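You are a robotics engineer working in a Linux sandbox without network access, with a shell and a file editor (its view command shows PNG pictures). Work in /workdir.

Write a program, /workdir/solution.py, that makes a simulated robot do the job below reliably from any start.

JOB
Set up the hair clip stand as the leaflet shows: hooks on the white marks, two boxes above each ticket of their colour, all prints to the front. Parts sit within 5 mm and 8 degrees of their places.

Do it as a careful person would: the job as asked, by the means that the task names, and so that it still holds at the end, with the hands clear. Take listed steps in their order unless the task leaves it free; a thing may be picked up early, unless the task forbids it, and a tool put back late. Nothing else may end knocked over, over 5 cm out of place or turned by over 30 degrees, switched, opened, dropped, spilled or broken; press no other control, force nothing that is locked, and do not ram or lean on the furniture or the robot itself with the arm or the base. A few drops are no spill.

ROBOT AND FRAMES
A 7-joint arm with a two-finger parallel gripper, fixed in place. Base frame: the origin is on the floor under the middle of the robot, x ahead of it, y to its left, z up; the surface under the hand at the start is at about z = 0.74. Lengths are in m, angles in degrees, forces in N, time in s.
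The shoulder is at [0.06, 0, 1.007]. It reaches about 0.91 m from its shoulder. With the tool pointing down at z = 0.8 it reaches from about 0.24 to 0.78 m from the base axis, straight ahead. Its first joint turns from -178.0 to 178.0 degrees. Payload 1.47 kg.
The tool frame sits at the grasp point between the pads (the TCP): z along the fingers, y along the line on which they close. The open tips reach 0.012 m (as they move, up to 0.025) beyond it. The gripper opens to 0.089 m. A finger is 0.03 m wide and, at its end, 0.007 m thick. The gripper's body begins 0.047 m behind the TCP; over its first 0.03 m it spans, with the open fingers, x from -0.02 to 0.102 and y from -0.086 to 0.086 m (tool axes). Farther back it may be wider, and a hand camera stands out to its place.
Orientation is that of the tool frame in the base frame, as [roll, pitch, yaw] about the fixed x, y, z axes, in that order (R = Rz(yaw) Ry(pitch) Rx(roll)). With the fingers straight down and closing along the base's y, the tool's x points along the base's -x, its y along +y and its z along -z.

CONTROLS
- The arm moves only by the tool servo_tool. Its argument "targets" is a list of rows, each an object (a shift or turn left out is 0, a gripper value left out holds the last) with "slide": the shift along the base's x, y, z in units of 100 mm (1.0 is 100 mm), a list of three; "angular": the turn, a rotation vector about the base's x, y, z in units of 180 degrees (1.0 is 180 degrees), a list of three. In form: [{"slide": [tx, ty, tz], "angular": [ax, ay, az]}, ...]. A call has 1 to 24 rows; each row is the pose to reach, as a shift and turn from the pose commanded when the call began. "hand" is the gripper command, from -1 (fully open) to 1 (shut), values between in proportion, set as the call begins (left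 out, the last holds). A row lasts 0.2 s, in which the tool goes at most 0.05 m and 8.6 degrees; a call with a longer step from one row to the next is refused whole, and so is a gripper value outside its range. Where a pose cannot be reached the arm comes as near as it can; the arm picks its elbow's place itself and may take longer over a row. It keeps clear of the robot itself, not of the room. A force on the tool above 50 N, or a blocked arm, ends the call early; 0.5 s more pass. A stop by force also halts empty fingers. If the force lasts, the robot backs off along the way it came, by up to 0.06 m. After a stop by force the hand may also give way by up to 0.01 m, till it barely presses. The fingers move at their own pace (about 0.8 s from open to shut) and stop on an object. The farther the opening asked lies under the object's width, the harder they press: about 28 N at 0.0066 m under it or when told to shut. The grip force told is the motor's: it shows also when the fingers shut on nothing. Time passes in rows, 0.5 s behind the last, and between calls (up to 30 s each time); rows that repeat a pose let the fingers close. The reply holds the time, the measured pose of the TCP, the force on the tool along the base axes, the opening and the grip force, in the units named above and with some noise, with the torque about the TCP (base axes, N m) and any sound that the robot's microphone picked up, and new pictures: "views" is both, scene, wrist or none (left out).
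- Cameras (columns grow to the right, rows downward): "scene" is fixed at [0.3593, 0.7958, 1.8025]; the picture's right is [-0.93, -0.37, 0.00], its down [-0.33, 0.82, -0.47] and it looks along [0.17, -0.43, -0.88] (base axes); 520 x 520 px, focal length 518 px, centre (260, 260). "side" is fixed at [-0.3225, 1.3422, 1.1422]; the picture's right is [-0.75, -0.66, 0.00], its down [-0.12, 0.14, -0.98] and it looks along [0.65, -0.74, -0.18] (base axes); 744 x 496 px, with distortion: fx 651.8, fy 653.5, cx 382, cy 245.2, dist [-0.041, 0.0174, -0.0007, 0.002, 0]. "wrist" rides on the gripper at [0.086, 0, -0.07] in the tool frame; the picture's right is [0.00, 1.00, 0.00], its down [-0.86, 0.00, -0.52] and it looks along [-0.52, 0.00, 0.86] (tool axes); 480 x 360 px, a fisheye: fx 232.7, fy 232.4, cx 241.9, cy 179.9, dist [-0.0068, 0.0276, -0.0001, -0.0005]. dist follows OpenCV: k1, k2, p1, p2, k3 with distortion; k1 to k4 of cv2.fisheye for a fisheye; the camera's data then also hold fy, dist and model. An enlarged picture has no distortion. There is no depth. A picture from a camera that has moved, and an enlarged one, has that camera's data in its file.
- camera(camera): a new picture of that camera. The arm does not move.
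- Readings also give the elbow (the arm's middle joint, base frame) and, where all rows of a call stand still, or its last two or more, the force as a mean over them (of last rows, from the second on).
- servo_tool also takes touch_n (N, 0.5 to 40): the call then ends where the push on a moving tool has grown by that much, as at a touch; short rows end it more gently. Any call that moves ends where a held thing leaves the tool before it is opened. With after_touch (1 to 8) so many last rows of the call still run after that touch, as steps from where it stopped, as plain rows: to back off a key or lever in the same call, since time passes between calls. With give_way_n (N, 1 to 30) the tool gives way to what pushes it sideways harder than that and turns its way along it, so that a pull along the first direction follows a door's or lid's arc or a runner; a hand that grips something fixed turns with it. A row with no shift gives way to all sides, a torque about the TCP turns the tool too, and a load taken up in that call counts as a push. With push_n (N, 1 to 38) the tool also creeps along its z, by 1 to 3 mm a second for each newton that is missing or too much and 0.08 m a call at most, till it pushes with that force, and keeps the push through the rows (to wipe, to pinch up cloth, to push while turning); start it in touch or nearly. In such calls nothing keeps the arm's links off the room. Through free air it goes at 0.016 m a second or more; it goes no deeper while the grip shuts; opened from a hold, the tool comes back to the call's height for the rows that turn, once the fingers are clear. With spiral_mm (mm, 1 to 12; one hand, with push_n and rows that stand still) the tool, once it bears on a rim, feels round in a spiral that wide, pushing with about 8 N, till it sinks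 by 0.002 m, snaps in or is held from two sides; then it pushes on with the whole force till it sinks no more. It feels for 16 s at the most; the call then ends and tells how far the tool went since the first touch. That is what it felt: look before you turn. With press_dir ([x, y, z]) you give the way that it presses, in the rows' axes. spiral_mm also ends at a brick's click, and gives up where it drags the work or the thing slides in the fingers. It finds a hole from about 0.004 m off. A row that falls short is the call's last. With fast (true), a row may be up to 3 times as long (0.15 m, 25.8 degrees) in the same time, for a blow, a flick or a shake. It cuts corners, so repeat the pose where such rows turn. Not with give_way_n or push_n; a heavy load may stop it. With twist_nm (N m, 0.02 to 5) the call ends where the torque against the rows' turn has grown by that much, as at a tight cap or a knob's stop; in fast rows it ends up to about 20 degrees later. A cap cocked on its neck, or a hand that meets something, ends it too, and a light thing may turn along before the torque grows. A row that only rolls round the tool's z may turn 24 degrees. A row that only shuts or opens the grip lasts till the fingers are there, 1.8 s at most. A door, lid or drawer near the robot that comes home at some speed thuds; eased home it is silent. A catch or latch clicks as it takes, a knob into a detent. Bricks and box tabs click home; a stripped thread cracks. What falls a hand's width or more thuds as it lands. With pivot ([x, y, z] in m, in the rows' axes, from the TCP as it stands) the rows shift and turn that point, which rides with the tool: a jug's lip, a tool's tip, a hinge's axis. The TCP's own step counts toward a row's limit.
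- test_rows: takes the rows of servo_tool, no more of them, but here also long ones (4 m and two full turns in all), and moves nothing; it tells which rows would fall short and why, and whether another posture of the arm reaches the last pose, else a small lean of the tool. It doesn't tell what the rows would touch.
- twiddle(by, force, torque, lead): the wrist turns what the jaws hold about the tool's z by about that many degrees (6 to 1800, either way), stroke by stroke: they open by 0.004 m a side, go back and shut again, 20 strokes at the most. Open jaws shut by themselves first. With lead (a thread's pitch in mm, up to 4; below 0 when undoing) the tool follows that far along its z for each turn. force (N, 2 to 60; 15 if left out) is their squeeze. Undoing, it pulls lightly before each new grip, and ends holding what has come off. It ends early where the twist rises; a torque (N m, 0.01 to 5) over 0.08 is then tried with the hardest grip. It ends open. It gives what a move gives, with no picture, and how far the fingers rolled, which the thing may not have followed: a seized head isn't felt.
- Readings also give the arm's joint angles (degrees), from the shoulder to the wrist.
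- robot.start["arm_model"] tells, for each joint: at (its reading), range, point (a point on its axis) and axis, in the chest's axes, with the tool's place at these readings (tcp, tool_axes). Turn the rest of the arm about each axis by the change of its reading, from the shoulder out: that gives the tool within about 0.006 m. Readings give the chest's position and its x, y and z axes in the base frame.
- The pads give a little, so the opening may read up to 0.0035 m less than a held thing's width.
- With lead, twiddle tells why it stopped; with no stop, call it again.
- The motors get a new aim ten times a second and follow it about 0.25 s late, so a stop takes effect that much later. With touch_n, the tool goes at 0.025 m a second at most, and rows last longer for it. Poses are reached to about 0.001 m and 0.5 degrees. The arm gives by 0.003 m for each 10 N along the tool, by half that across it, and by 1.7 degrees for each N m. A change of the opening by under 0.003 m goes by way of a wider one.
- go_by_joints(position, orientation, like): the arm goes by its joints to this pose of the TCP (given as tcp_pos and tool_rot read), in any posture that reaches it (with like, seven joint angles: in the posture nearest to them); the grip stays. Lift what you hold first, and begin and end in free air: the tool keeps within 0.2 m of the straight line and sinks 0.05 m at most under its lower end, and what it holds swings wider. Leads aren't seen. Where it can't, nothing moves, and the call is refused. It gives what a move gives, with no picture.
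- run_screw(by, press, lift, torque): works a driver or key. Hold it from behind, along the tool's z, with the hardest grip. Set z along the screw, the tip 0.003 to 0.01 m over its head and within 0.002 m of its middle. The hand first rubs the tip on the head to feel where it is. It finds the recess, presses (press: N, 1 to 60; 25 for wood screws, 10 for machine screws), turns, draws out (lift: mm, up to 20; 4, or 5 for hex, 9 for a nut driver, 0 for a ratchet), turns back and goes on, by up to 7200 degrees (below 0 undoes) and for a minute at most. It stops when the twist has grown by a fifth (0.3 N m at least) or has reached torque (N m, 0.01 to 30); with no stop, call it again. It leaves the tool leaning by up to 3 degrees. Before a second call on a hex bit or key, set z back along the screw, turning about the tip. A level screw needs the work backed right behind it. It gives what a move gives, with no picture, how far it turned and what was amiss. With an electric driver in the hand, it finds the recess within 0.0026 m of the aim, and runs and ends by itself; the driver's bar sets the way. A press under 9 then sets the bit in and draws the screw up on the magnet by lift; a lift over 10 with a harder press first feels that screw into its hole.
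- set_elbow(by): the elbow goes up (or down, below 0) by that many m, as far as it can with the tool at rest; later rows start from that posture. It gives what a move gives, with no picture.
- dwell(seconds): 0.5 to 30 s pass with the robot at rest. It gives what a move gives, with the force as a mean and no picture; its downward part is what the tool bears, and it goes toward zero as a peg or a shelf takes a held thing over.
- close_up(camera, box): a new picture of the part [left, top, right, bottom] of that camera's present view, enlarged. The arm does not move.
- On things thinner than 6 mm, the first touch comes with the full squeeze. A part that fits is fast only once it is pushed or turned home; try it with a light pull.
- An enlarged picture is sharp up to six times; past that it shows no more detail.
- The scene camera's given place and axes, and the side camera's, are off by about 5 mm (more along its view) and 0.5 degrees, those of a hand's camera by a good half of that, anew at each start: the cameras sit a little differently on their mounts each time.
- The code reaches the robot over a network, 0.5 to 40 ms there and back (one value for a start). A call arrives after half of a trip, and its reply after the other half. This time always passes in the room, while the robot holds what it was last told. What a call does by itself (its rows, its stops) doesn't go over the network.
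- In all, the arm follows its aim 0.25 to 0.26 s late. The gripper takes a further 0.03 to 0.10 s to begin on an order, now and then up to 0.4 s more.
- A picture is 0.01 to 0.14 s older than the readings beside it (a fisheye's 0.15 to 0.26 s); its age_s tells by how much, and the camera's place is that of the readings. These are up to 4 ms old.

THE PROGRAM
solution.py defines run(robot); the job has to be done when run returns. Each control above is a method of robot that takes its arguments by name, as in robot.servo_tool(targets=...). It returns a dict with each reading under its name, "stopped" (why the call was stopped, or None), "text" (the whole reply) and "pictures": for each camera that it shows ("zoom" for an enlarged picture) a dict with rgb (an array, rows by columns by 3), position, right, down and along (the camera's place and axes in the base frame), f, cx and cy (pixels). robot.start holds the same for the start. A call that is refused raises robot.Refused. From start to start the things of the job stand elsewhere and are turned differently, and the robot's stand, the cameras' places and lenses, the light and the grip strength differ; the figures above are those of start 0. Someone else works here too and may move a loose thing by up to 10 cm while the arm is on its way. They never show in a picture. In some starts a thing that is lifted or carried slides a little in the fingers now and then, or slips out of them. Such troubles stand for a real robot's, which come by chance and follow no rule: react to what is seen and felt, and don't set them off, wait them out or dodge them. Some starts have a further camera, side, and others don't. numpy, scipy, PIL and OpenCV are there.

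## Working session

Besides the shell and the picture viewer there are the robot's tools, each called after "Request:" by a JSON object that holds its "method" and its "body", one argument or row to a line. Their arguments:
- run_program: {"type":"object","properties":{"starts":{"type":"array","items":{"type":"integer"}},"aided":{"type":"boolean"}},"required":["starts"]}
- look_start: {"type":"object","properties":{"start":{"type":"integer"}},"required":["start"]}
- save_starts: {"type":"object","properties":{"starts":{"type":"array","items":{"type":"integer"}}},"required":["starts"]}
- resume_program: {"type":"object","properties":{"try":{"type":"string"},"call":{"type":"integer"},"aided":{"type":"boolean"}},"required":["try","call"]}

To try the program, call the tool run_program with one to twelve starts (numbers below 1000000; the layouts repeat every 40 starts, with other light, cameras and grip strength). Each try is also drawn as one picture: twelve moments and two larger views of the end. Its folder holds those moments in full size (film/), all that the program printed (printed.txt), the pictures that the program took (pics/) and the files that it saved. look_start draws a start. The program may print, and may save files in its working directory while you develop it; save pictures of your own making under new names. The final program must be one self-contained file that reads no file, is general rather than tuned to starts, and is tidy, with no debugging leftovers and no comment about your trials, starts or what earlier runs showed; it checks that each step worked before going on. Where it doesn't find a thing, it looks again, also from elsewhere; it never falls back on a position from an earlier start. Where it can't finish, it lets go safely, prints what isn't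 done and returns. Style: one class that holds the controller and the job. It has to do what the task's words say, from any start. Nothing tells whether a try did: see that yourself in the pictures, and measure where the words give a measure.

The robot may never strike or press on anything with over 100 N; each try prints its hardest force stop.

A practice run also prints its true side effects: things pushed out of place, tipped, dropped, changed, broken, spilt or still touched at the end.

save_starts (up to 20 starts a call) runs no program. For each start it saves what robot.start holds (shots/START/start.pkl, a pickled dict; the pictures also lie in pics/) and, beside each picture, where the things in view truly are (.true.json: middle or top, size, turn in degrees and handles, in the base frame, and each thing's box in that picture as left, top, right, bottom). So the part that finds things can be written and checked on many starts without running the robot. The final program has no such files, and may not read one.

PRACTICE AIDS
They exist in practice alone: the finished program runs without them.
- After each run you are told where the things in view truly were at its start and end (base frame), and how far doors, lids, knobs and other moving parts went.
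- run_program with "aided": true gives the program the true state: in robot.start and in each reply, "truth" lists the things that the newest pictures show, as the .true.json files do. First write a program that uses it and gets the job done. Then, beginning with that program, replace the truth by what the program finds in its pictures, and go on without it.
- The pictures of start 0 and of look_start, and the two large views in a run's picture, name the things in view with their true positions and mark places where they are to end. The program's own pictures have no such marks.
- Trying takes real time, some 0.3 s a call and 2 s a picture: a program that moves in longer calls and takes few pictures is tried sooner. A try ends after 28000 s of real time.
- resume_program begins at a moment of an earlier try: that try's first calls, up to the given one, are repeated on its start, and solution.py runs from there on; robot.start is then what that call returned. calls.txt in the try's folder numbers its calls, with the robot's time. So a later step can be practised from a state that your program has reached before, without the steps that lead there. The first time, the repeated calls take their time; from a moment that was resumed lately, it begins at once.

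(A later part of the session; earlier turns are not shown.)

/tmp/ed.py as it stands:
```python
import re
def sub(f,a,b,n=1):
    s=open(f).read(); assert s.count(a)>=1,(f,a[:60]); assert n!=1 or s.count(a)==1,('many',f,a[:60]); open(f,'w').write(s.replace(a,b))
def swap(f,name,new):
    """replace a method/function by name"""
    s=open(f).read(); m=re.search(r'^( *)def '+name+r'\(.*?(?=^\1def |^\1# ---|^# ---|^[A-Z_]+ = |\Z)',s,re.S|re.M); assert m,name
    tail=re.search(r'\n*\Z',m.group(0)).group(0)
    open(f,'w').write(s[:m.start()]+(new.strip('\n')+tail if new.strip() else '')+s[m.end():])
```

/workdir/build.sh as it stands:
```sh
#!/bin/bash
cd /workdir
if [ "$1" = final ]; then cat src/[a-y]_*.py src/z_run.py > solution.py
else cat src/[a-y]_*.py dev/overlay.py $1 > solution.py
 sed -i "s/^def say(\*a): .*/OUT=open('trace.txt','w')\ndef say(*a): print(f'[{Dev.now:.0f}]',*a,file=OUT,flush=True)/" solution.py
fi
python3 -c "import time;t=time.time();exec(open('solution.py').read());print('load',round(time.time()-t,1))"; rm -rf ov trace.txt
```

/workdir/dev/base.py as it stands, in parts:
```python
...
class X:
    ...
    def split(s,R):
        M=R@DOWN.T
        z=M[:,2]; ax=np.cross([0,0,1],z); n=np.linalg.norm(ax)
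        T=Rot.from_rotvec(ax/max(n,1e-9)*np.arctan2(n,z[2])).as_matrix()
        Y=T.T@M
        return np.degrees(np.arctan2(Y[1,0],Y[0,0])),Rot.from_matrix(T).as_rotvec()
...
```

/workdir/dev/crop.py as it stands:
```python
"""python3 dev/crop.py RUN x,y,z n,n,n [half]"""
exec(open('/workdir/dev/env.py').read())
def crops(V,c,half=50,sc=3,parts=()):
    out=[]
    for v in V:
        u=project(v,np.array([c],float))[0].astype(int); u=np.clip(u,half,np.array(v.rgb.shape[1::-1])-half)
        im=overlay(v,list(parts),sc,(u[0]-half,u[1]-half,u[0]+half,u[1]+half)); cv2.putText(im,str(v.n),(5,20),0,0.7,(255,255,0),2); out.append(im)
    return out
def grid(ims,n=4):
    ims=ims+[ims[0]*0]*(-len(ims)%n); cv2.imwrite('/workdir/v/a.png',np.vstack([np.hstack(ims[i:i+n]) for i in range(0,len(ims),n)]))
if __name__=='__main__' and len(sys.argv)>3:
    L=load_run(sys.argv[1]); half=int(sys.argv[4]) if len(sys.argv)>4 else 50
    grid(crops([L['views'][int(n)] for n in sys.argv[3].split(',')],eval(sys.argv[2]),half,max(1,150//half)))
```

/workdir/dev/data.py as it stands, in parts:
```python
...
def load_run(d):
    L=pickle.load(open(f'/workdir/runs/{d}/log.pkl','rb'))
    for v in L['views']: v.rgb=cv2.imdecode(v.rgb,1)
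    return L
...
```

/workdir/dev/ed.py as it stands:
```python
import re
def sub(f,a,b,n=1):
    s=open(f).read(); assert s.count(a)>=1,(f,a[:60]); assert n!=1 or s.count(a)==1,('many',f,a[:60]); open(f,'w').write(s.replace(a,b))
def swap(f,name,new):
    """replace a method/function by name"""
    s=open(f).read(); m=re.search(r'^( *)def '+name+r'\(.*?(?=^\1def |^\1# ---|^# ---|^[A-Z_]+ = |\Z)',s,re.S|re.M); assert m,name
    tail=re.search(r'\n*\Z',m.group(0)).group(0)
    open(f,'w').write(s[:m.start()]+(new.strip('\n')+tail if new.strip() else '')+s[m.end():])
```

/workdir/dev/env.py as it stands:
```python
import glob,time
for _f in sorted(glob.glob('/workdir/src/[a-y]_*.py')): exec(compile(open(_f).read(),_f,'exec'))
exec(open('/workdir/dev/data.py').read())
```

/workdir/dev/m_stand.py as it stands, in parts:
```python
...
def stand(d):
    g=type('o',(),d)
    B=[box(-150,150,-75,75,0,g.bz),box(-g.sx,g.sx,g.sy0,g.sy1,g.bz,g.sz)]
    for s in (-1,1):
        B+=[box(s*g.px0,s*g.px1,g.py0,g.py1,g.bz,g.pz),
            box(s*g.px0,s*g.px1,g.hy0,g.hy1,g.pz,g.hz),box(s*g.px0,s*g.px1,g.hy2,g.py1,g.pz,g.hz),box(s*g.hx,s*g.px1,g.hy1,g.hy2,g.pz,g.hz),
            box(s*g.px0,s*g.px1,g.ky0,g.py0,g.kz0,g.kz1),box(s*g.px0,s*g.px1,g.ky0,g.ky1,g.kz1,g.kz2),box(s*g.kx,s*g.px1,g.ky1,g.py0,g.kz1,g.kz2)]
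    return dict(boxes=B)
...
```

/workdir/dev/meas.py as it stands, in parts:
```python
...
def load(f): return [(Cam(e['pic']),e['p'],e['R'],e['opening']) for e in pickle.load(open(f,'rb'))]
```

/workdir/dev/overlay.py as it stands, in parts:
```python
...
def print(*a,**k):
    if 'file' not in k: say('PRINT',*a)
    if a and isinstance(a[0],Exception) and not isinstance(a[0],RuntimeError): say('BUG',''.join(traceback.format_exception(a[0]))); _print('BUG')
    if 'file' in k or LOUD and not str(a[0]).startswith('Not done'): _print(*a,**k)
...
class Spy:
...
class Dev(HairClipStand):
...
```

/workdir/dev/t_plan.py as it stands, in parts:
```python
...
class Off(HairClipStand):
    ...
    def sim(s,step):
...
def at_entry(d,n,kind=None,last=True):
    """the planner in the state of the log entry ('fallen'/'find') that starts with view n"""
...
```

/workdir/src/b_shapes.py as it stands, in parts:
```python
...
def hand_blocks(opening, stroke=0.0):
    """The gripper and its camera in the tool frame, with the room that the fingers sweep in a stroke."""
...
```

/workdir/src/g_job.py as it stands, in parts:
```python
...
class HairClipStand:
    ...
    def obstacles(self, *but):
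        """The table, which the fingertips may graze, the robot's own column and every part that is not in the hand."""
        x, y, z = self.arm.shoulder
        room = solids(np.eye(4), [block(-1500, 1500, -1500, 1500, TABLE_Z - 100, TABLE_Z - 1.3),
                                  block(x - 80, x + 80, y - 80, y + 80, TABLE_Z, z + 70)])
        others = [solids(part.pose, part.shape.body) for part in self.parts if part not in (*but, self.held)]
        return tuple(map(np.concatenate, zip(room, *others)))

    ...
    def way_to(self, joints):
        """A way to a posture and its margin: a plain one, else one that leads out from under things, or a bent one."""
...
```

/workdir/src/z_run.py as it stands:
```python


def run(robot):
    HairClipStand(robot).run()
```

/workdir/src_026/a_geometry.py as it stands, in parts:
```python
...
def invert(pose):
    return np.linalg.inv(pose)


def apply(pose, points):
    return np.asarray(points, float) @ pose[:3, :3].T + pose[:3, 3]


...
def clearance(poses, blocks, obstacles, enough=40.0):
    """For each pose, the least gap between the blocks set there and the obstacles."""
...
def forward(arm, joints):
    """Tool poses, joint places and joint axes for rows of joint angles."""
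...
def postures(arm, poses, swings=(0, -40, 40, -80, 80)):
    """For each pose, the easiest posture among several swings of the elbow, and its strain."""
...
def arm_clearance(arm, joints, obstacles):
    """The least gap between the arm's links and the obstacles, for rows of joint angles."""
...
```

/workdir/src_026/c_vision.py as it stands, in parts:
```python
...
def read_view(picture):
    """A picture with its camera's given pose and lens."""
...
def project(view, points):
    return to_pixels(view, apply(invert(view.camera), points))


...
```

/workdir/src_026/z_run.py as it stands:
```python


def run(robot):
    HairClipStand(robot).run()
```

```bash
cd /workdir; for s in 33 14; do echo "== $s"; grep -E "DROP|PRINT|fallen|REGRIP|DRAG|TRUTH|hover|GAVE|stopped|plan cost|grip " runs/030_start$s/trace.txt | cut -c1-150 | sed -n 1,200p | grep -A60 "DROP hook" | head -48; done
```

```text
== 33
[300] DROP hook stage 1 0.89 at [  2.  -8. 225.]
[300]   TRUTH new bar hook [0.527, 0.278, 0.798] -3.0 90
[303] PRINT the hook slipped out of the fingers
[318] fallen hook [537.4 365.3 748. ] [159.7 -64.3 -64.3] s=0.75/113 c=0.68 ERR [-77.3 -28.6 -58.7] y-3 t90 v 57 3
[354] fallen hook [644.3 359.9 749.2] [ 22.2  48.3 -86.1] s=0.46/285 c=0.32 ERR [ -12.6   80.4 -127.4] y-3 t90 v 57 7
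[375] fallen no hook v 64 3
[402] fallen no hook v 64 7
[412]   TRUTH new small bubble bottle [0.421, -0.61, 0.799] 34.0 0
[412]   TRUTH new small bubble bottle [0.336, -0.61, 0.799] 34.0 0
[425] fallen hook [569.4 -87.8 806.1] [ 9.7 67.9 98.3] s=0.58/216 c=0.70 ERR [-146.1  -45.9 -335. ] y-3 t90 v 71 3
[446] fallen hook [561.2 -91.3 809.2] [ 8.2 28.2 97.5] s=0.48/673 c=0.94 ERR [-331.9   -9.2 -165.7] y-3 t90 v 71 7
[468] fallen hook [ 499.  -103.5  808.8] [ 8.  -5.8 98.3] s=0.54/182 c=0.69 ERR [-370.6   88.5   36.2] y-3 t90 v 78 3
[490] fallen hook [ 480.3 -103.8  810.1] [ 8.8 13.5 98.1] s=0.55/571 c=0.90 ERR [-364.    87.4  -89.5] y-3 t90 v 78 7
[520] fallen hook [419.7 514.2 782.9] [81.7 -6.2 96.9] s=0.47/213 c=0.59 ERR [-21.   13.   -4.2] y-11 t1 v 85 3
[540] fallen no hook v 85 7
[554]   TRUTH new stapler [0.806, -0.55, 0.756] -70.0 0
[562] fallen hook [ 799.3 -156.1  779.3] [-40.4 -19.4  25.6] s=0.47/258 c=0.45 ERR [  48.4 -364.1 -357.8] y-3 t90 v 92 3
[582] fallen no hook v 92 7
[603] fallen hook [ 816.8 -163.3  751.5] [   8.7   36.1 -164.8] s=0.63/170 c=0.47 ERR [-104.9  475.8 -208.7] y-3 t90 v 99 3
[622] fallen no hook v 99 7
[622] PRINT enough looks
[646] GAVE UP hook over the purple ticket
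[646] GAVE UP rear purple box
[646] GAVE UP front purple box
[646] PRINT Not done: the hook over the purple ticket is not in its place.
[646] PRINT Not done: the rear purple box is not in its place.
[646] PRINT Not done: the front purple box is not in its place.
== 14
[206] DROP hook stage 1 0.20 at [  2. -13. 313.]
[206]   TRUTH new bar hook [0.552, 0.282, 0.758] -87.0 90
[208] PRINT the hook slipped out of the fingers
[224] fallen hook [551.3 282.8 758.9] [  59.9   81.6 -117.1] s=0.81/263 c=0.78 ERR [-0.9 -0.7  0.7] y-87 t90 v 44 3
[252] fallen hook [551.3 282.5 758.9] [ 94.1  82.9 -82.7] s=0.75/758 c=1.00 ERR [-1.  -0.5  0.7] y-87 t90 v 44 7
[252] == REGRIP hook [551.3 282.5 758.9] [ 94.1  82.9 -82.7] s=0.75/758
[252] == hover hook [551.3 282.5 758.9] [ 94.1  82.9 -82.7] s=0.75/758 call 147
[269] plan cost 5.6 [-25.   0.  -3.] [0.98 0.   0.17] [28. 32.  0. 91. -2. 68. 27.]
[276]   grip 15.4 F [-0.1, 0.2, 0.3]
[285]   stopped: stopped in row 7: the force on the tool changed by [-0.6, 1.0, 0.0] at [0.2675, 0.2835, 0.7829] call 164
[297] fallen hook [299.3 301.5 748.8] [  96.8   83.  -127.8] s=0.83/461 c=1.13 ERR [-0.8  0.2  0.9] y-135 t90 v 53 3
[319] fallen hook [299.4 301.4 748.6] [  96.1   82.9 -128.4] s=0.82/992 c=1.14 ERR [-0.6  0.3  0.7] y-135 t90 v 53 7
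[319] == REGRIP hook [299.4 301.4 748.6] [  96.1   82.9 -128.4] s=0.82/992
[319] == hover hook [299.4 301.4 748.6] [  96.1   82.9 -128.4] s=0.82/992 call 184
[331] plan cost 6.3 [-21.   0.   6.] [ 0.64  0.   -0.77] [ 83.  23.   0. 122. -35.  78. 146.]
[334]   grip 15.6 F [0.5, -1.3, -1.0]
[345]   stopped: stopped in row 6: the force on the tool changed by [0.2, 0.3, 1.3] at [0.2789, 0.3362, 0.7802] call 196
[359] fallen hook [302.2 301.8 748.8] [ 9.5  0.1 -0.3] s=0.79/349 c=1.39 ERR [-0.8  0.9  0.7] y0 t11 v 62 3
[381] fallen hook [302.3 301.8 749.4] [ 9.9  0.1 -0.3] s=0.77/804 c=1.39 ERR [-0.7  1.   1.2] y0 t11 v 62 7
[381] == hover hook [302.3 301.8 749.4] [ 9.9  0.1 -0.3] s=0.77/804 call 216
[398] plan cost 3.7 [-1.  0. 14.] [-0.17  0.   -0.98] [ 47.   1.   0. 139.  22.  42.  30.]
[404]   grip 15.7 F [0.1, 0.0, -0.7]
[408] DROP hook stage 0 0.39 at [103. 172. 219.]
[408]   TRUTH new bar hook [0.596, 0.366, 0.748] -45.0 90
[411] PRINT the hook slipped out of the fingers
[428] fallen no hook v 71 3
[452] fallen no hook v 71 7
[468] fallen no hook v 78 3
[492] fallen no hook v 78 7
[514] fallen hook [594.1 363.5 753. ] [ 156.2  -83.9 -115.7] s=0.80/355 c=0.81 ERR [ 5.3 -0.4  2.6] y-45 t90 v 85 3
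[543] fallen hook [595.1 366.5 749.2] [111.4 -82.6 -67.2] s=0.81/922 c=0.98 ERR [1.1 1.1 0.2] y-45 t90 v 85 7
[543] == REGRIP hook [595.1 366.5 749.2] [111.4 -82.6 -67.2] s=0.81/922
[543] == hover hook [595.1 366.5 749.2] [111.4 -82.6 -67.2] s=0.81/922 call 298
[559] plan cost 16.0 [ 22.  22. -13.] [-0.5  -0.87  0.  ] [ 60.  54.   0.  71. -52.  79. 130.]
[564]   grip 28.6 F [-0.2, -0.2, -0.3]
[576]   stopped: stopped in row 7: the force on the tool changed by [0.0, -0.4, 0.0] at [0.2737, 0.2692, 0.7797] call 315
[591] fallen hook [331.5 270.1 749.1] [ 89.7 -83.4  -0.6] s=0.80/440 c=0.82 ERR [ 1.   0.7 -0.1] y0 t90 v 94 3
[612] fallen hook [331.5 270.1 749. ] [ 88.2 -83.    1.3] s=0.79/977 c=1.04 ERR [ 1.   0.6 -0.1] y0 t90 v 94 7
[612] == REGRIP hook [331.5 270.1 749. ] [ 88.2 -83.    1.3] s=0.79/977
[612] == hover hook [331.5 270.1 749. ] [ 88.2 -83.    1.3] s=0.79/977 call 334
[626]   stopped: the arm was blocked; the commanded pose is now the [-0.1, -0.7, -0.4] at [0.283, 0.2869, 0.8485] call 338
[626] PRINT a move through free air was stopped
[643] PRINT enough looks
[651] GAVE UP hook over the purple ticket
[651] GAVE UP rear purple box
[651] GAVE UP front purple box
[651] PRINT Not done: the hook over the purple ticket is not in its place.
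[651] PRINT Not done: the rear purple box is not in its place.
```

```bash
cd /workdir; grep -n -A8 "^\[612\] == hover" runs/030_start14/trace.txt | cut -c1-200; sed -n '334,341p' runs/030_start14/calls.txt | cut -c1-330; python3 dev/crop.py 030_start33 527,278,790 57,58,59,60,61,62,63 75
```

```text
153:[612] == hover hook [331.5 270.1 749. ] [ 88.2 -83.    1.3] s=0.79/977 call 334
154-[626]   stopped: the arm was blocked; the commanded pose is now the [-0.1, -0.7, -0.4] at [0.283, 0.2869, 0.8485] call 338
155-[626]   way margin 0.86 stops 5 leads 3
156-[626] PRINT a move through free air was stopped
157-[630]   slide free end-goal [1.1 1.4 0.6] F [-0.4 -0.8  0.5] T [ 0.03 -0.01  0.03]
158-[632]   slide free end-goal [-0.2  1.1 -0.2] F [ 0.3  0.9 -0.2] T [-0.02 -0.01 -0.  ]
159-[633]   slide free end-goal [-0.9  0.   0.1] F [0.4 0.3 0. ] T [ 0.03  0.   -0.02]
160-[634]   slide free end-goal [-1.   0.1 -0.1] F [-0.1 -0.  -0.1] T [-0.    0.02 -0.01]
161-[643]   inspect v 101 stand 0.77 ba 0.6 0.5 4.2 s40
334 611.9 s servo_tool
335 620.9 s servo_tool
336 622.4 s go_by_joints
337 624.7 s go_by_joints
338 626.2 s go_by_joints
339 627.1 s servo_tool
340 630.0 s servo_tool
341 631.5 s servo_tool
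```

View /workdir/v/a.png

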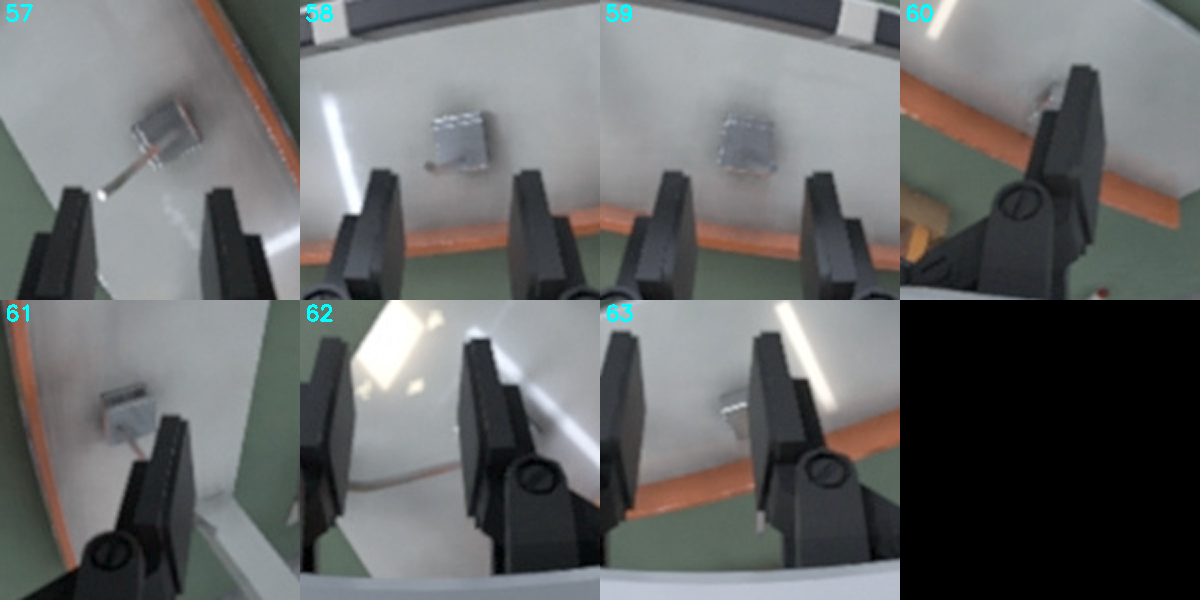

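```bash
cd /workdir; cat > /tmp/b.py <<'E'
exec(open('/workdir/dev/t_plan.py').read())
J,part=at_entry('030_start14',94); L=load_run('030_start14')
J.steps=[s for s in J.steps]; J.joints=postures(J.arm,[L['views'][100].tool])[0][0]; print('from',J.joints.round())
def go(q):
    w,m=J.way_to(q); print(m); 
    for x in w: print('  ',np.round(x),forward(J.arm,np.array([x]))[0][0][:3,3].round(),forward(J.arm,np.array([x]))[0][0][:3,2].round(2))
    J.joints=q
J.go=go; J.worst=9
print(J.sim(J.step))
print(J.arm.limits)
E
python3 /tmp/b.py 2>&1 | cut -c1-150 | head -40; grep -n "def postures" -A32 src/a_geometry.py; grep -n "def inverse" -A32 src/a_geometry.py;  grep -n "def arm_clearance" -A16 src/*.py
```

```text
from [ 45.  -3.   0. 126.  -0.  56.   0.]
0.8628425120345213
   [ 45.  -3.   0. 126.  -0.  56.   0.] [377. 317. 936.] [ 0.01  0.01 -1.  ]
   [ 45.  -3.   0. 126.  -0.  56.   0.] [377. 317. 936.] [ 0.01  0.01 -1.  ]
   [ 45.  -7.   0. 116.  -0.  70.   0.] [ 377.  317. 1020.] [ 0.01  0.01 -1.  ]
   [  11.   10.    0.  161.   95.   69. -163.] [296. 250. 804.] [-0.03  0.94 -0.34]
   [  -4.   13.    0.  160.   82.   71. -165.] [296. 190. 794.] [-0.03  0.94 -0.34]
1.1428571428571428
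   [  10.    5.    0.  163.   93.   69. -159.] [294. 247. 824.] [-0.03  0.94 -0.34]
   [ 50.   4.   0. 112.  11.  84.  -0.] [289. 339. 960.] [-0.36 -0.13 -0.93]
   [ 50.  13.   0. 121.  12.  65.  -4.] [289. 339. 839.] [-0.36 -0.13 -0.93]
1.4285714285714288
   [ 49.  17.   0. 117.  12.  67.  -4.] [310. 347. 840.] [-0.36 -0.13 -0.93]
   [ 51.  -4.   0. 145.  16.  39.  -6.] [283. 317. 839.] [-0.12  0.12 -0.98]
1.1428571428571428
   [ 53.  -4.   0. 145.  16.  39.  -5.] [275. 325. 840.] [-0.12  0.12 -0.98]
   [ 51. -16.   0. 135.  11.  60.   1.] [275. 325. 960.] [-0.12  0.12 -0.98]
   [ 29.  -1.   0.  96.  -0.  86. -60.] [ 471.  229. 1105.] [ 0. -0. -1.]
1.2706572409932366
   [ 29.  -1.   0.  96.  -0.  86. -60.] [ 471.  229. 1105.] [ 0. -0. -1.]
   [ 29.  -0.   0. 116.  -0.  64. -60.] [471. 229. 975.] [ 0. -0. -1.]
ok [14.1, 3.4] m9.00 3s
[[-175.  175.]
 [-116.  118.]
 [-175.  175.]
 [  -3.  181.]
 [-175.  175.]
 [ -95.  178.]
 [-175.  175.]]
183:def postures(arm, poses, swings=(0, -40, 40, -80, 80)):
184-    """For each pose, the easiest posture among several swings of the elbow, and its strain."""
185-    poses = np.asarray(poses)
186-    wrist = poses[:, :3, 3] - 150 * poses[:, :3, 2] - arm.shoulder
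187-    heading = np.degrees(np.arctan2(wrist[:, 1], wrist[:, 0]))
188-    best, least = np.zeros((len(poses), 7)), np.full(len(poses), np.inf)
189-    for swing in swings:
190-        todo = np.nonzero((least > 0.2 + abs(swing) / 60) & (np.linalg.norm(wrist, axis=1) < 760))[0]
191-        if len(todo):
192-            guess = np.tile([0.0, 10, swing, 100, 0, 70, 0], (len(todo), 1))
193-            guess[:, 0] = heading[todo] - 0.7 * swing
194-            guess[:, 6] = heading[todo] - np.degrees(np.arctan2(-poses[todo, 0, 1], poses[todo, 1, 1])) - 180
195-            joints, strain = inverse(arm, poses[todo], guess)
196-            better = strain < least[todo]
197-            best[todo[better]], least[todo[better]] = joints[better], strain[better]
198-    return best, least
199-
200-
201-def arm_clearance(arm, joints, obstacles):
202-    """The least gap between the arm's links and the obstacles, for rows of joint angles."""
203-    _, points, _ = forward(arm, joints)
204-    elbow, wrist, flange = points[:, 3], points[:, 5], points[:, 6]
205-    spine = np.stack([elbow + share * (wrist - elbow) for share in (0, 0.25, 0.5, 0.75, 1)] + [flange], 1)
206-    return distance_to(spine, obstacles).min((1, 2)) - 70
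207-
208-
160:def inverse(arm, poses, joints):
161-    """Joint angles for the poses, from a guess whose third joint is kept, and their strain.
162-
163-    The strain grows near joint limits and the stretched arm, and is infinite out of reach.
164-    """
165-    joints, free = np.array(joints, float), [0, 1, 3, 4, 5, 6]
166-    for _ in range(25):
167-        tool, points, axes = forward(arm, joints)
168-        spin = Rotation.from_matrix(poses[:, :3, :3] @ tool[:, :3, :3].transpose(0, 2, 1)).as_rotvec()
169-        error = np.hstack([(poses[:, :3, 3] - tool[:, :3, 3]) / 300, spin])
170-        if np.abs(error).max() < 1e-4:
171-            break
172-        rates = np.concatenate([np.cross(axes, tool[:, None, :3, 3] - points) / 300, axes], axis=2)[:, free]
173-        step = np.linalg.solve(rates @ rates.transpose(0, 2, 1) + 1e-3 * np.eye(6), rates @ error[..., None])[..., 0]
174-        joints[:, free] += np.degrees(step / np.maximum(1, np.abs(step).max(1, keepdims=True) / 0.5))
175-        joints[:, 3] = np.maximum(joints[:, 3], 28)
176-        joints[:, [0, 4, 6]] = (joints[:, [0, 4, 6]] + 180) % 360 - 180
177-    room = np.minimum(joints - arm.limits[:, 0], arm.limits[:, 1] - joints).min(1)
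178-    strain = (np.maximum(0, 25 - room) / 8 + np.maximum(0, 50 - joints[:, 3]) / 6 + np.abs(joints[:, 2]) / 60
179-              + np.maximum(0, 25 - joints[:, 5]) / 20 + np.maximum(0, np.abs(joints[:, 4]) - 60) / 30)
180-    return joints, np.where((np.abs(error).max(1) < 1e-3) & (room > 4), strain, np.inf)
181-
182-
183-def postures(arm, poses, swings=(0, -40, 40, -80, 80)):
184-    """For each pose, the easiest posture among several swings of the elbow, and its strain."""
185-    poses = np.asarray(poses)
186-    wrist = poses[:, :3, 3] - 150 * poses[:, :3, 2] - arm.shoulder
187-    heading = np.degrees(np.arctan2(wrist[:, 1], wrist[:, 0]))
188-    best, least = np.zeros((len(poses), 7)), np.full(len(poses), np.inf)
189-    for swing in swings:
190-        todo = np.nonzero((least > 0.2 + abs(swing) / 60) & (np.linalg.norm(wrist, axis=1) < 760))[0]
191-        if len(todo):
192-            guess = np.tile([0.0, 10, swing, 100, 0, 70, 0], (len(todo), 1))
src/a_geometry.py:201:def arm_clearance(arm, joints, obstacles):
src/a_geometry.py-202-    """The least gap between the arm's links and the obstacles, for rows of joint angles."""
src/a_geometry.py-203-    _, points, _ = forward(arm, joints)
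src/a_geometry.py-204-    elbow, wrist, flange = points[:, 3], points[:, 5], points[:, 6]
src/a_geometry.py-205-    spine = np.stack([elbow + share * (wrist - elbow) for share in (0, 0.25, 0.5, 0.75, 1)] + [flange], 1)
src/a_geometry.py-206-    return distance_to(spine, obstacles).min((1, 2)) - 70
src/a_geometry.py-207-
src/a_geometry.py-208-
```

```bash
cd /workdir; grep -h "plan cost" runs/0[12]*/trace.txt runs/030*/trace.txt | python3 -c "
import sys,re
import numpy as np
Q=[[float(x) for x in re.findall(r'\[([^\[]*)\]\s*$',l)[0].split()] for l in sys.stdin if l.count('[')>=4]
Q=np.array([q for q in Q if len(q)==7]); print(len(Q)); print(Q[np.argsort(-Q[:,3])[:8]])"
cat > dev/x_fold.py <<'E'

def run(robot):
    job=Dev.job=Dev(Spy(robot)); r=job.robot
    def go(q,pic=False):
        pose=forward(job.arm,np.array([q],float))[0][0]
        try: rep=r.go_by_joints(position=list(pose[:3,3]/1000),like=list(map(float,q)),orientation=list(Rotation.from_matrix(pose[:3,:3]).as_euler('xyz',degrees=True)))
        except r.Refused as e: _print(q,'REFUSED',str(e)[:150]); return
        _print(q,np.round(rep['joint angles']),rep['tcp_pos'],rep['stopped'])
        if rep['stopped']:
            r.camera(camera='scene')
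            if 'side' in robot.start['pictures']: r.camera(camera='side')
    r.servo_tool(targets=[{}],hand=0.0)
    for q in ([45,-7,0,116,0,70,0],[28,1.5,0,138.5,47.5,69.5,-81.5],[11,10,0,161,95,69,-163],[-4,13,0,160,82,71,-165],[11,10,0,161,95,69,-163],[28,1.5,0,138.5,47.5,69.5,-81.5],[45,-7,0,116,0,70,0]): go(q)
E
./build.sh dev/x_fold.py
```

```text
482
[[ 28.  -6.   0. 163. -93.  45. 150.]
 [-15. -29.   0. 163.   5.  37. 159.]
 [  7. -31.   0. 161.   0.  50.   8.]
 [-72.   1.   0. 160. 144.  41.  95.]
 [-19. -26.   0. 158.   1.  48. 154.]
 [ -9. -27.   0. 158.   1.  48. -20.]
 [-40.  28.   0. 158. -17. -61. -78.]
 [-12. -22.   0. 155.  -7.  56. 147.]]
load 3.2
```

Request:
{"method": "run_program", "body": {
  "starts": [14],
  "aided": true
}}

```text
start 14: the program ran to its end; ended at 16 s after 8 calls; force stops 0; side effects: none; picture: runs/031_start14/film.png
truly, at the start (base frame, m): peg stand middle [0.502, 0.228, 0.85], turned 89.0 degrees; hook bar middle [0.493, 0.722, 0.751], turned 8.0 degrees; header sign middle [0.46, -0.197, 0.775], turned -166.0 degrees; bar hook middle [0.328, 0.463, 0.773], turned 30.0 degrees; hair clip box middle [0.409, -0.024, 0.794], turned -111.0 degrees; hair clip box middle [0.532, -0.071, 0.794], turned -111.0 degrees; bar hook middle [0.376, 0.49, 0.773], turned 30.0 degrees; hair clip box middle [0.368, -0.008, 0.794], turned -111.0 degrees; hair clip box middle [0.491, -0.055, 0.794], turned -111.0 degrees; bar hook middle [0.423, 0.518, 0.773], turned 30.0 degrees; hair clip box middle [0.45, -0.04, 0.794], turned -111.0 degrees; hair clip box middle [0.573, -0.086, 0.794], turned -111.0 degrees; slotted carton middle [0.47, -0.047, 0.756], turned -111.0 degrees
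truly, at the end (base frame, m): peg stand middle [0.502, 0.228, 0.85], turned 89.0 degrees; hook bar middle [0.493, 0.722, 0.751], turned 8.0 degrees; header sign middle [0.46, -0.197, 0.775], turned -166.0 degrees; bar hook middle [0.328, 0.463, 0.773], turned 30.0 degrees; hair clip box middle [0.409, -0.024, 0.794], turned -111.0 degrees; hair clip box middle [0.532, -0.071, 0.794], turned -111.0 degrees; bar hook middle [0.376, 0.49, 0.773], turned 30.0 degrees; hair clip box middle [0.368, -0.008, 0.794], turned -111.0 degrees; hair clip box middle [0.491, -0.055, 0.794], turned -111.0 degrees; bar hook middle [0.423, 0.518, 0.773], turned 30.0 degrees; hair clip box middle [0.45, -0.04, 0.794], turned -111.0 degrees; hair clip box middle [0.573, -0.086, 0.794], turned -111.0 degrees; hook holder middle [0.36, 0.517, 0.762], turned 30.0 degrees; bar holder middle [0.406, 0.64, 0.745], turned 0.0 degrees
[45, -7, 0, 116, 0, 70, 0] [ 52.  -7.  -6. 116.  -1.  70.   1.] [0.3752, 0.3152, 1.0206] None
[28, 1.5, 0, 138.5, 47.5, 69.5, -81.5] [ 45.   1. -17. 139.  48.  70. -82.] [0.2851, 0.29, 0.8768] None
[11, 10, 0, 161, 95, 69, -163] [  11.   10.    0.  161.   95.   69. -163.] [0.2915, 0.2509, 0.8059] None
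[-4, 13, 0, 160, 82, 71, -165] [  -4.   13.   -0.  160.   82.   71. -165.] [0.2993, 0.1903, 0.7957] None
[11, 10, 0, 161, 95, 69, -163] [  10.   10.    1.  161.   95.   69. -163.] [0.2912, 0.2507, 0.8059] None
[28, 1.5, 0, 138.5, 47.5, 69.5, -81.5] [ 20.   1.   8. 139.  47.  69. -82.] [0.2849, 0.2904, 0.877] None
[45, -7, 0, 116, 0, 70, 0] [ 40.  -7.   4. 116.   1.  70.  -1.] [0.3753, 0.3146, 1.0208] None
```

```bash
cd /workdir; grep -l "blocked" runs/*/trace.txt runs/*/printed.txt 2>/dev/null; grep -h "blocked" runs/*/trace.txt | cut -c1-170; grep -c "  jump " runs/02[4-9]*/trace.txt runs/030*/trace.txt | tr '\n' ' '; grep -h "  jump " runs/030*/trace.txt | cut -c1-160 | tail -8; ls runs/030_start14/film; ls runs/030_start14 runs/030_start14/pics | head -20
```

```text
runs/030_start14/trace.txt
[626]   stopped: the arm was blocked; the commanded pose is now the [-0.1, -0.7, -0.4] at [0.283, 0.2869, 0.8485] call 338
runs/024_start21/trace.txt:0 runs/024_start26/trace.txt:0 runs/024_start28/trace.txt:0 runs/024_start49/trace.txt:0 runs/025_start14/trace.txt:1 runs/025_start18/trace.txt:0 runs/025_start21/trace.txt:1 runs/025_start27/trace.txt:1 runs/025_start28/trace.txt:0 runs/025_start37/trace.txt:0 runs/026_start16/trace.txt:0 runs/026_start19/trace.txt:0 runs/026_start22/trace.txt:1 runs/026_start29/trace.txt:0 runs/026_start32/trace.txt:0 runs/026_start36/trace.txt:0 runs/027_start32/trace.txt:0 runs/028_start2/trace.txt:0 runs/028_start20/trace.txt:0 runs/028_start24/trace.txt:1 runs/028_start7/trace.txt:0 runs/029_start0/trace.txt:0 runs/029_start17/trace.txt:0 runs/029_start23/trace.txt:1 runs/029_start30/trace.txt:0 runs/030_start14/trace.txt:0 runs/030_start33/trace.txt:1 runs/030_start38/trace.txt:1 runs/030_start39/trace.txt:0 [332]   jump [ 42.  28.   2.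  84. -13.  68. -70.] got [ 41.  28.   4.  84. -13.  68. -70.] err [-1.8  0.9 -1.6] [-0.03  0.15 -0.08]
[110]   jump [68. 63. -1. 36. -7. 71. 79.] got [68. 63. -1. 37. -7. 71. 79.] err [-1.1  1.   2.7] [-0.17 -0.11 -0.05]
00_0s.png
01_25s.png
02_54s.png
03_89s.png
04_118s.png
05_157s.png
06_195s.png
07_247s.png
08_313s.png
09_418s.png
10_520s.png
11_651s.png
runs/030_start14:
calls.txt
film
film.png
log.pkl
pics
printed.txt
solution.py
trace.txt

runs/030_start14/pics:
000_scene.json
000_scene.png
000_side.json
000_side.png
000_wrist.json
000_wrist.png
002_wrist.json
002_wrist.png
005_wrist.json
```

```bash
cd /workdir; cat > /tmp/q.py <<'E'
def run(robot):
    print(robot.start['text'][:900])
    robot.camera(camera='scene'); robot.camera(camera='side')
E
cp /tmp/q.py solution.py
```

```text
(no output)
```

Request:
{"method": "resume_program", "body": {
  "try": "030_start14",
  "call": 338
}}

```text
start 14: the program ran to its end; ended at 626 s after 2 calls; force stops 0; side effects: peg stand is still touched; picture: runs/032_start14/film.png
truly, at the start (base frame, m): peg stand middle [0.502, 0.228, 0.85], turned 89.0 degrees; hook bar middle [0.493, 0.722, 0.751], turned 8.0 degrees; header sign middle [0.46, -0.197, 0.775], turned -166.0 degrees; bar hook middle [0.328, 0.463, 0.773], turned 30.0 degrees; hair clip box middle [0.409, -0.024, 0.794], turned -111.0 degrees; hair clip box middle [0.532, -0.071, 0.794], turned -111.0 degrees; bar hook middle [0.376, 0.49, 0.773], turned 30.0 degrees; hair clip box middle [0.368, -0.008, 0.794], turned -111.0 degrees; hair clip box middle [0.491, -0.055, 0.794], turned -111.0 degrees; bar hook middle [0.423, 0.518, 0.773], turned 30.0 degrees; hair clip box middle [0.45, -0.04, 0.794], turned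 -111.0 degrees; hair clip box middle [0.573, -0.086, 0.794], turned -111.0 degrees; slotted carton middle [0.47, -0.047, 0.756], turned -111.0 degrees
truly, at the end (base frame, m): peg stand middle [0.502, 0.227, 0.85], turned 89.0 degrees; hook bar middle [0.472, 0.228, 0.901], turned 89.0 degrees; header sign middle [0.46, -0.197, 0.775], turned -166.0 degrees; bar hook middle [0.332, 0.27, 0.748], turned 0.0 degrees; hair clip box middle [0.409, -0.024, 0.794], turned -111.0 degrees; hair clip box middle [0.532, -0.071, 0.794], turned -111.0 degrees; bar hook middle [0.375, 0.49, 0.773], turned 30.0 degrees; hair clip box middle [0.368, -0.008, 0.794], turned -111.0 degrees; hair clip box middle [0.491, -0.055, 0.794], turned -111.0 degrees; bar hook middle [0.423, 0.518, 0.773], turned 30.0 degrees; hair clip box middle [0.45, -0.04, 0.794], turned -111.0 degrees; hair clip box middle [0.573, -0.086, 0.794], turned -111.0 degrees; hook holder middle [0.36, 0.517, 0.762], turned 30.0 degrees; bar holder middle [0.406, 0.64, 0.745], turned 0.0 degrees; slotted carton middle [0.47, -0.047, 0.756], turned -111.0 degrees
time_s: 626.2
tcp_pos: [0.2831, 0.287, 0.8484]
tool_rot: [-133.7, -45.3, 65.5]
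contact_force: [-0.4, -0.5, 0.2]
torque: [-0.02, 0.01, 0.02]
opening: 0.024
finger_force: 0.1
joint angles: [32.7, 5.6, -11.7, 146.8, 67.7, 70.0, -115.5]
elbow: [0.1331, 0.0314, 1.2956]
the wrist leant on something, up to 34 N
chest position: [-0.0001, -0.0002, 1.007]
chest axes: [[1.0, 0.0, 0.0002], [0.0, 1.0, 0.0], [-0.0002, 0.0, 1.0]]
stops so far: 1
stopped: the arm was blocked; the commanded pose is now the measured one
```

```bash
cd /workdir; ls runs/032_start14/pics; cat > /tmp/b2.py <<'E'
exec(open('/workdir/dev/t_plan.py').read())
import json
J,part=at_entry('030_start14',94); J.opening=24
q=np.array([[32.7,5.6,-11.7,146.8,67.7,70.0,-115.5]])
T,P,A=forward(J.arm,q); print(P[0].round(),A[0].round(2),T[0].round(2),sep='\n')
ob=J.obstacles(); print('arm',arm_clearance(J.arm,q,ob),'hand',clearance(T,hand_blocks(24),ob))
print('in stand frame',apply(invert(J.stand.pose),P[0][3:]).round(), apply(invert(J.stand.pose),T[0,:3,3]).round())
ims=[]
for f in sorted(glob.glob('runs/032_start14/pics/*s[ci]*.png'))[-2:]:
    c=json.load(open(f[:-4]+'.json')); c['rgb']=cv2.imread(f); v=read_view(c); im=c['rgb'].copy()
    u=project(v,P[0]); ctr=project(v,P[0][5][None])[0].astype(int)
    for x in u: cv2.circle(im,tuple(x.astype(int)),2,(0,0,255),-1)
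    ctr=np.clip(ctr,110,np.array(im.shape[1::-1])-110)
    ims.append(cv2.resize(im[ctr[1]-110:ctr[1]+110,ctr[0]-110:ctr[0]+110],None,fx=2.6,fy=2.6,interpolation=cv2.INTER_CUBIC))
cv2.imwrite('v/a.png',np.hstack(ims))
E
python3 /tmp/b2.py
```

```text
385_scene.json
385_scene.png
386_side.json
386_side.png
[[  60.   -0. 1007.]
 [  60.   -0. 1007.]
 [  84.   15. 1299.]
 [ 133.   34. 1294.]
 [ 348.  111. 1026.]
 [ 348.  111. 1026.]
 [ 352.  175.  921.]]
[[ 0.    0.    1.  ]
 [-0.54  0.84  0.  ]
 [ 0.08  0.05  1.  ]
 [-0.36  0.93 -0.02]
 [ 0.44  0.15 -0.89]
 [ 0.63  0.66  0.42]
 [-0.46  0.75 -0.49]]
[[  0.29   0.84  -0.46 283.44]
 [  0.64   0.18   0.75 286.65]
 [  0.71  -0.51  -0.49 848.45]
 [  0.     0.     0.     1.  ]]
arm [37.68] hand [40.]
in stand frame [[-199.  366.  554.]
 [-119.  153.  287.]
 [-119.  153.  287.]
 [ -55.  149.  181.]] [ 56. 219. 109.]
```

View /workdir/v/a.png

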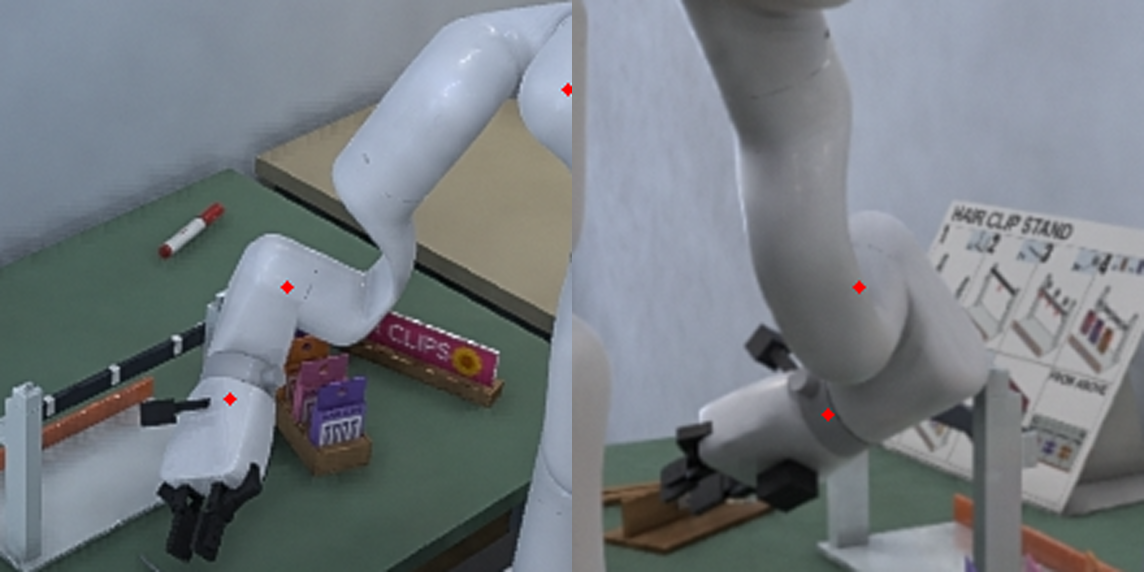

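```bash
cd /workdir; python3 - <<'E'
exec(open('dev/ed.py').read())
swap('src/a_geometry.py','arm_clearance','''def arm_clearance(arm, joints, obstacles):
    """The least gap between the obstacles and balls that cover the forearm and wrist, for rows of joint angles."""
    _, points, axes = forward(arm, joints)
    elbow, wrist, flange = points[:, 3], points[:, 5], points[:, 6]
    balls = [elbow, wrist, flange - 55 * axes[:, 6], flange - 105 * axes[:, 6], flange - 10 * axes[:, 6]]
    balls += [wrist - back * axes[:, 4] - aside * axes[:, 5]
              for back, aside in ((0, 52), (60, 52), (125, 20), (190, 0), (255, 0), (320, 0))]
    return distance_to(np.stack(balls, 1), obstacles).min((1, 2)) - 55
''')
E
cat > /tmp/b3.py <<'E'
exec(open('/workdir/dev/t_plan.py').read())
import json
J,part=at_entry('030_start14',94); J.opening=24
q=np.array([[32.7,5.6,-11.7,146.8,67.7,70.0,-115.5]])
B=[]; _d=distance_to
def distance_to(p,o): B.append(p); return _d(p,o)
print('arm',arm_clearance(J.arm,q,J.obstacles())); B=B[0][0]
T=forward(J.arm,q)[0][0]
ims=[]
for f in sorted(glob.glob('runs/032_start14/pics/*s[ci]*.png'))[-2:]:
    c=json.load(open(f[:-4]+'.json')); c['rgb']=cv2.imread(f); v=read_view(c)
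    ctr=project(v,B[1][None])[0].astype(int); ctr=np.clip(ctr,110,np.array(c['rgb'].shape[1::-1])-110)
    im=cv2.resize(c['rgb'][ctr[1]-110:ctr[1]+110,ctr[0]-110:ctr[0]+110],None,fx=2.6,fy=2.6,interpolation=cv2.INTER_CUBIC)
    for b in B:
        u=(project(v,b[None])[0]-ctr+110)*2.6; r=55*v.focal[0]/apply(invert(v.camera),b)[2]*2.6
        cv2.circle(im,tuple(u.astype(int)),int(r),(0,0,255),1)
    for lo,hi in hand_blocks(24)[:5]:
        C=apply(T,np.array(list(itertools.product(*zip(lo,hi))))); u=(project(v,C)-ctr+110)*2.6
        cv2.polylines(im,[cv2.convexHull(u.astype(np.int32))],True,(0,255,255),1)
    ims.append(im)
cv2.imwrite('v/a.png',np.hstack(ims))
E
python3 /tmp/b3.py
```

```text
arm [-17.7]
```

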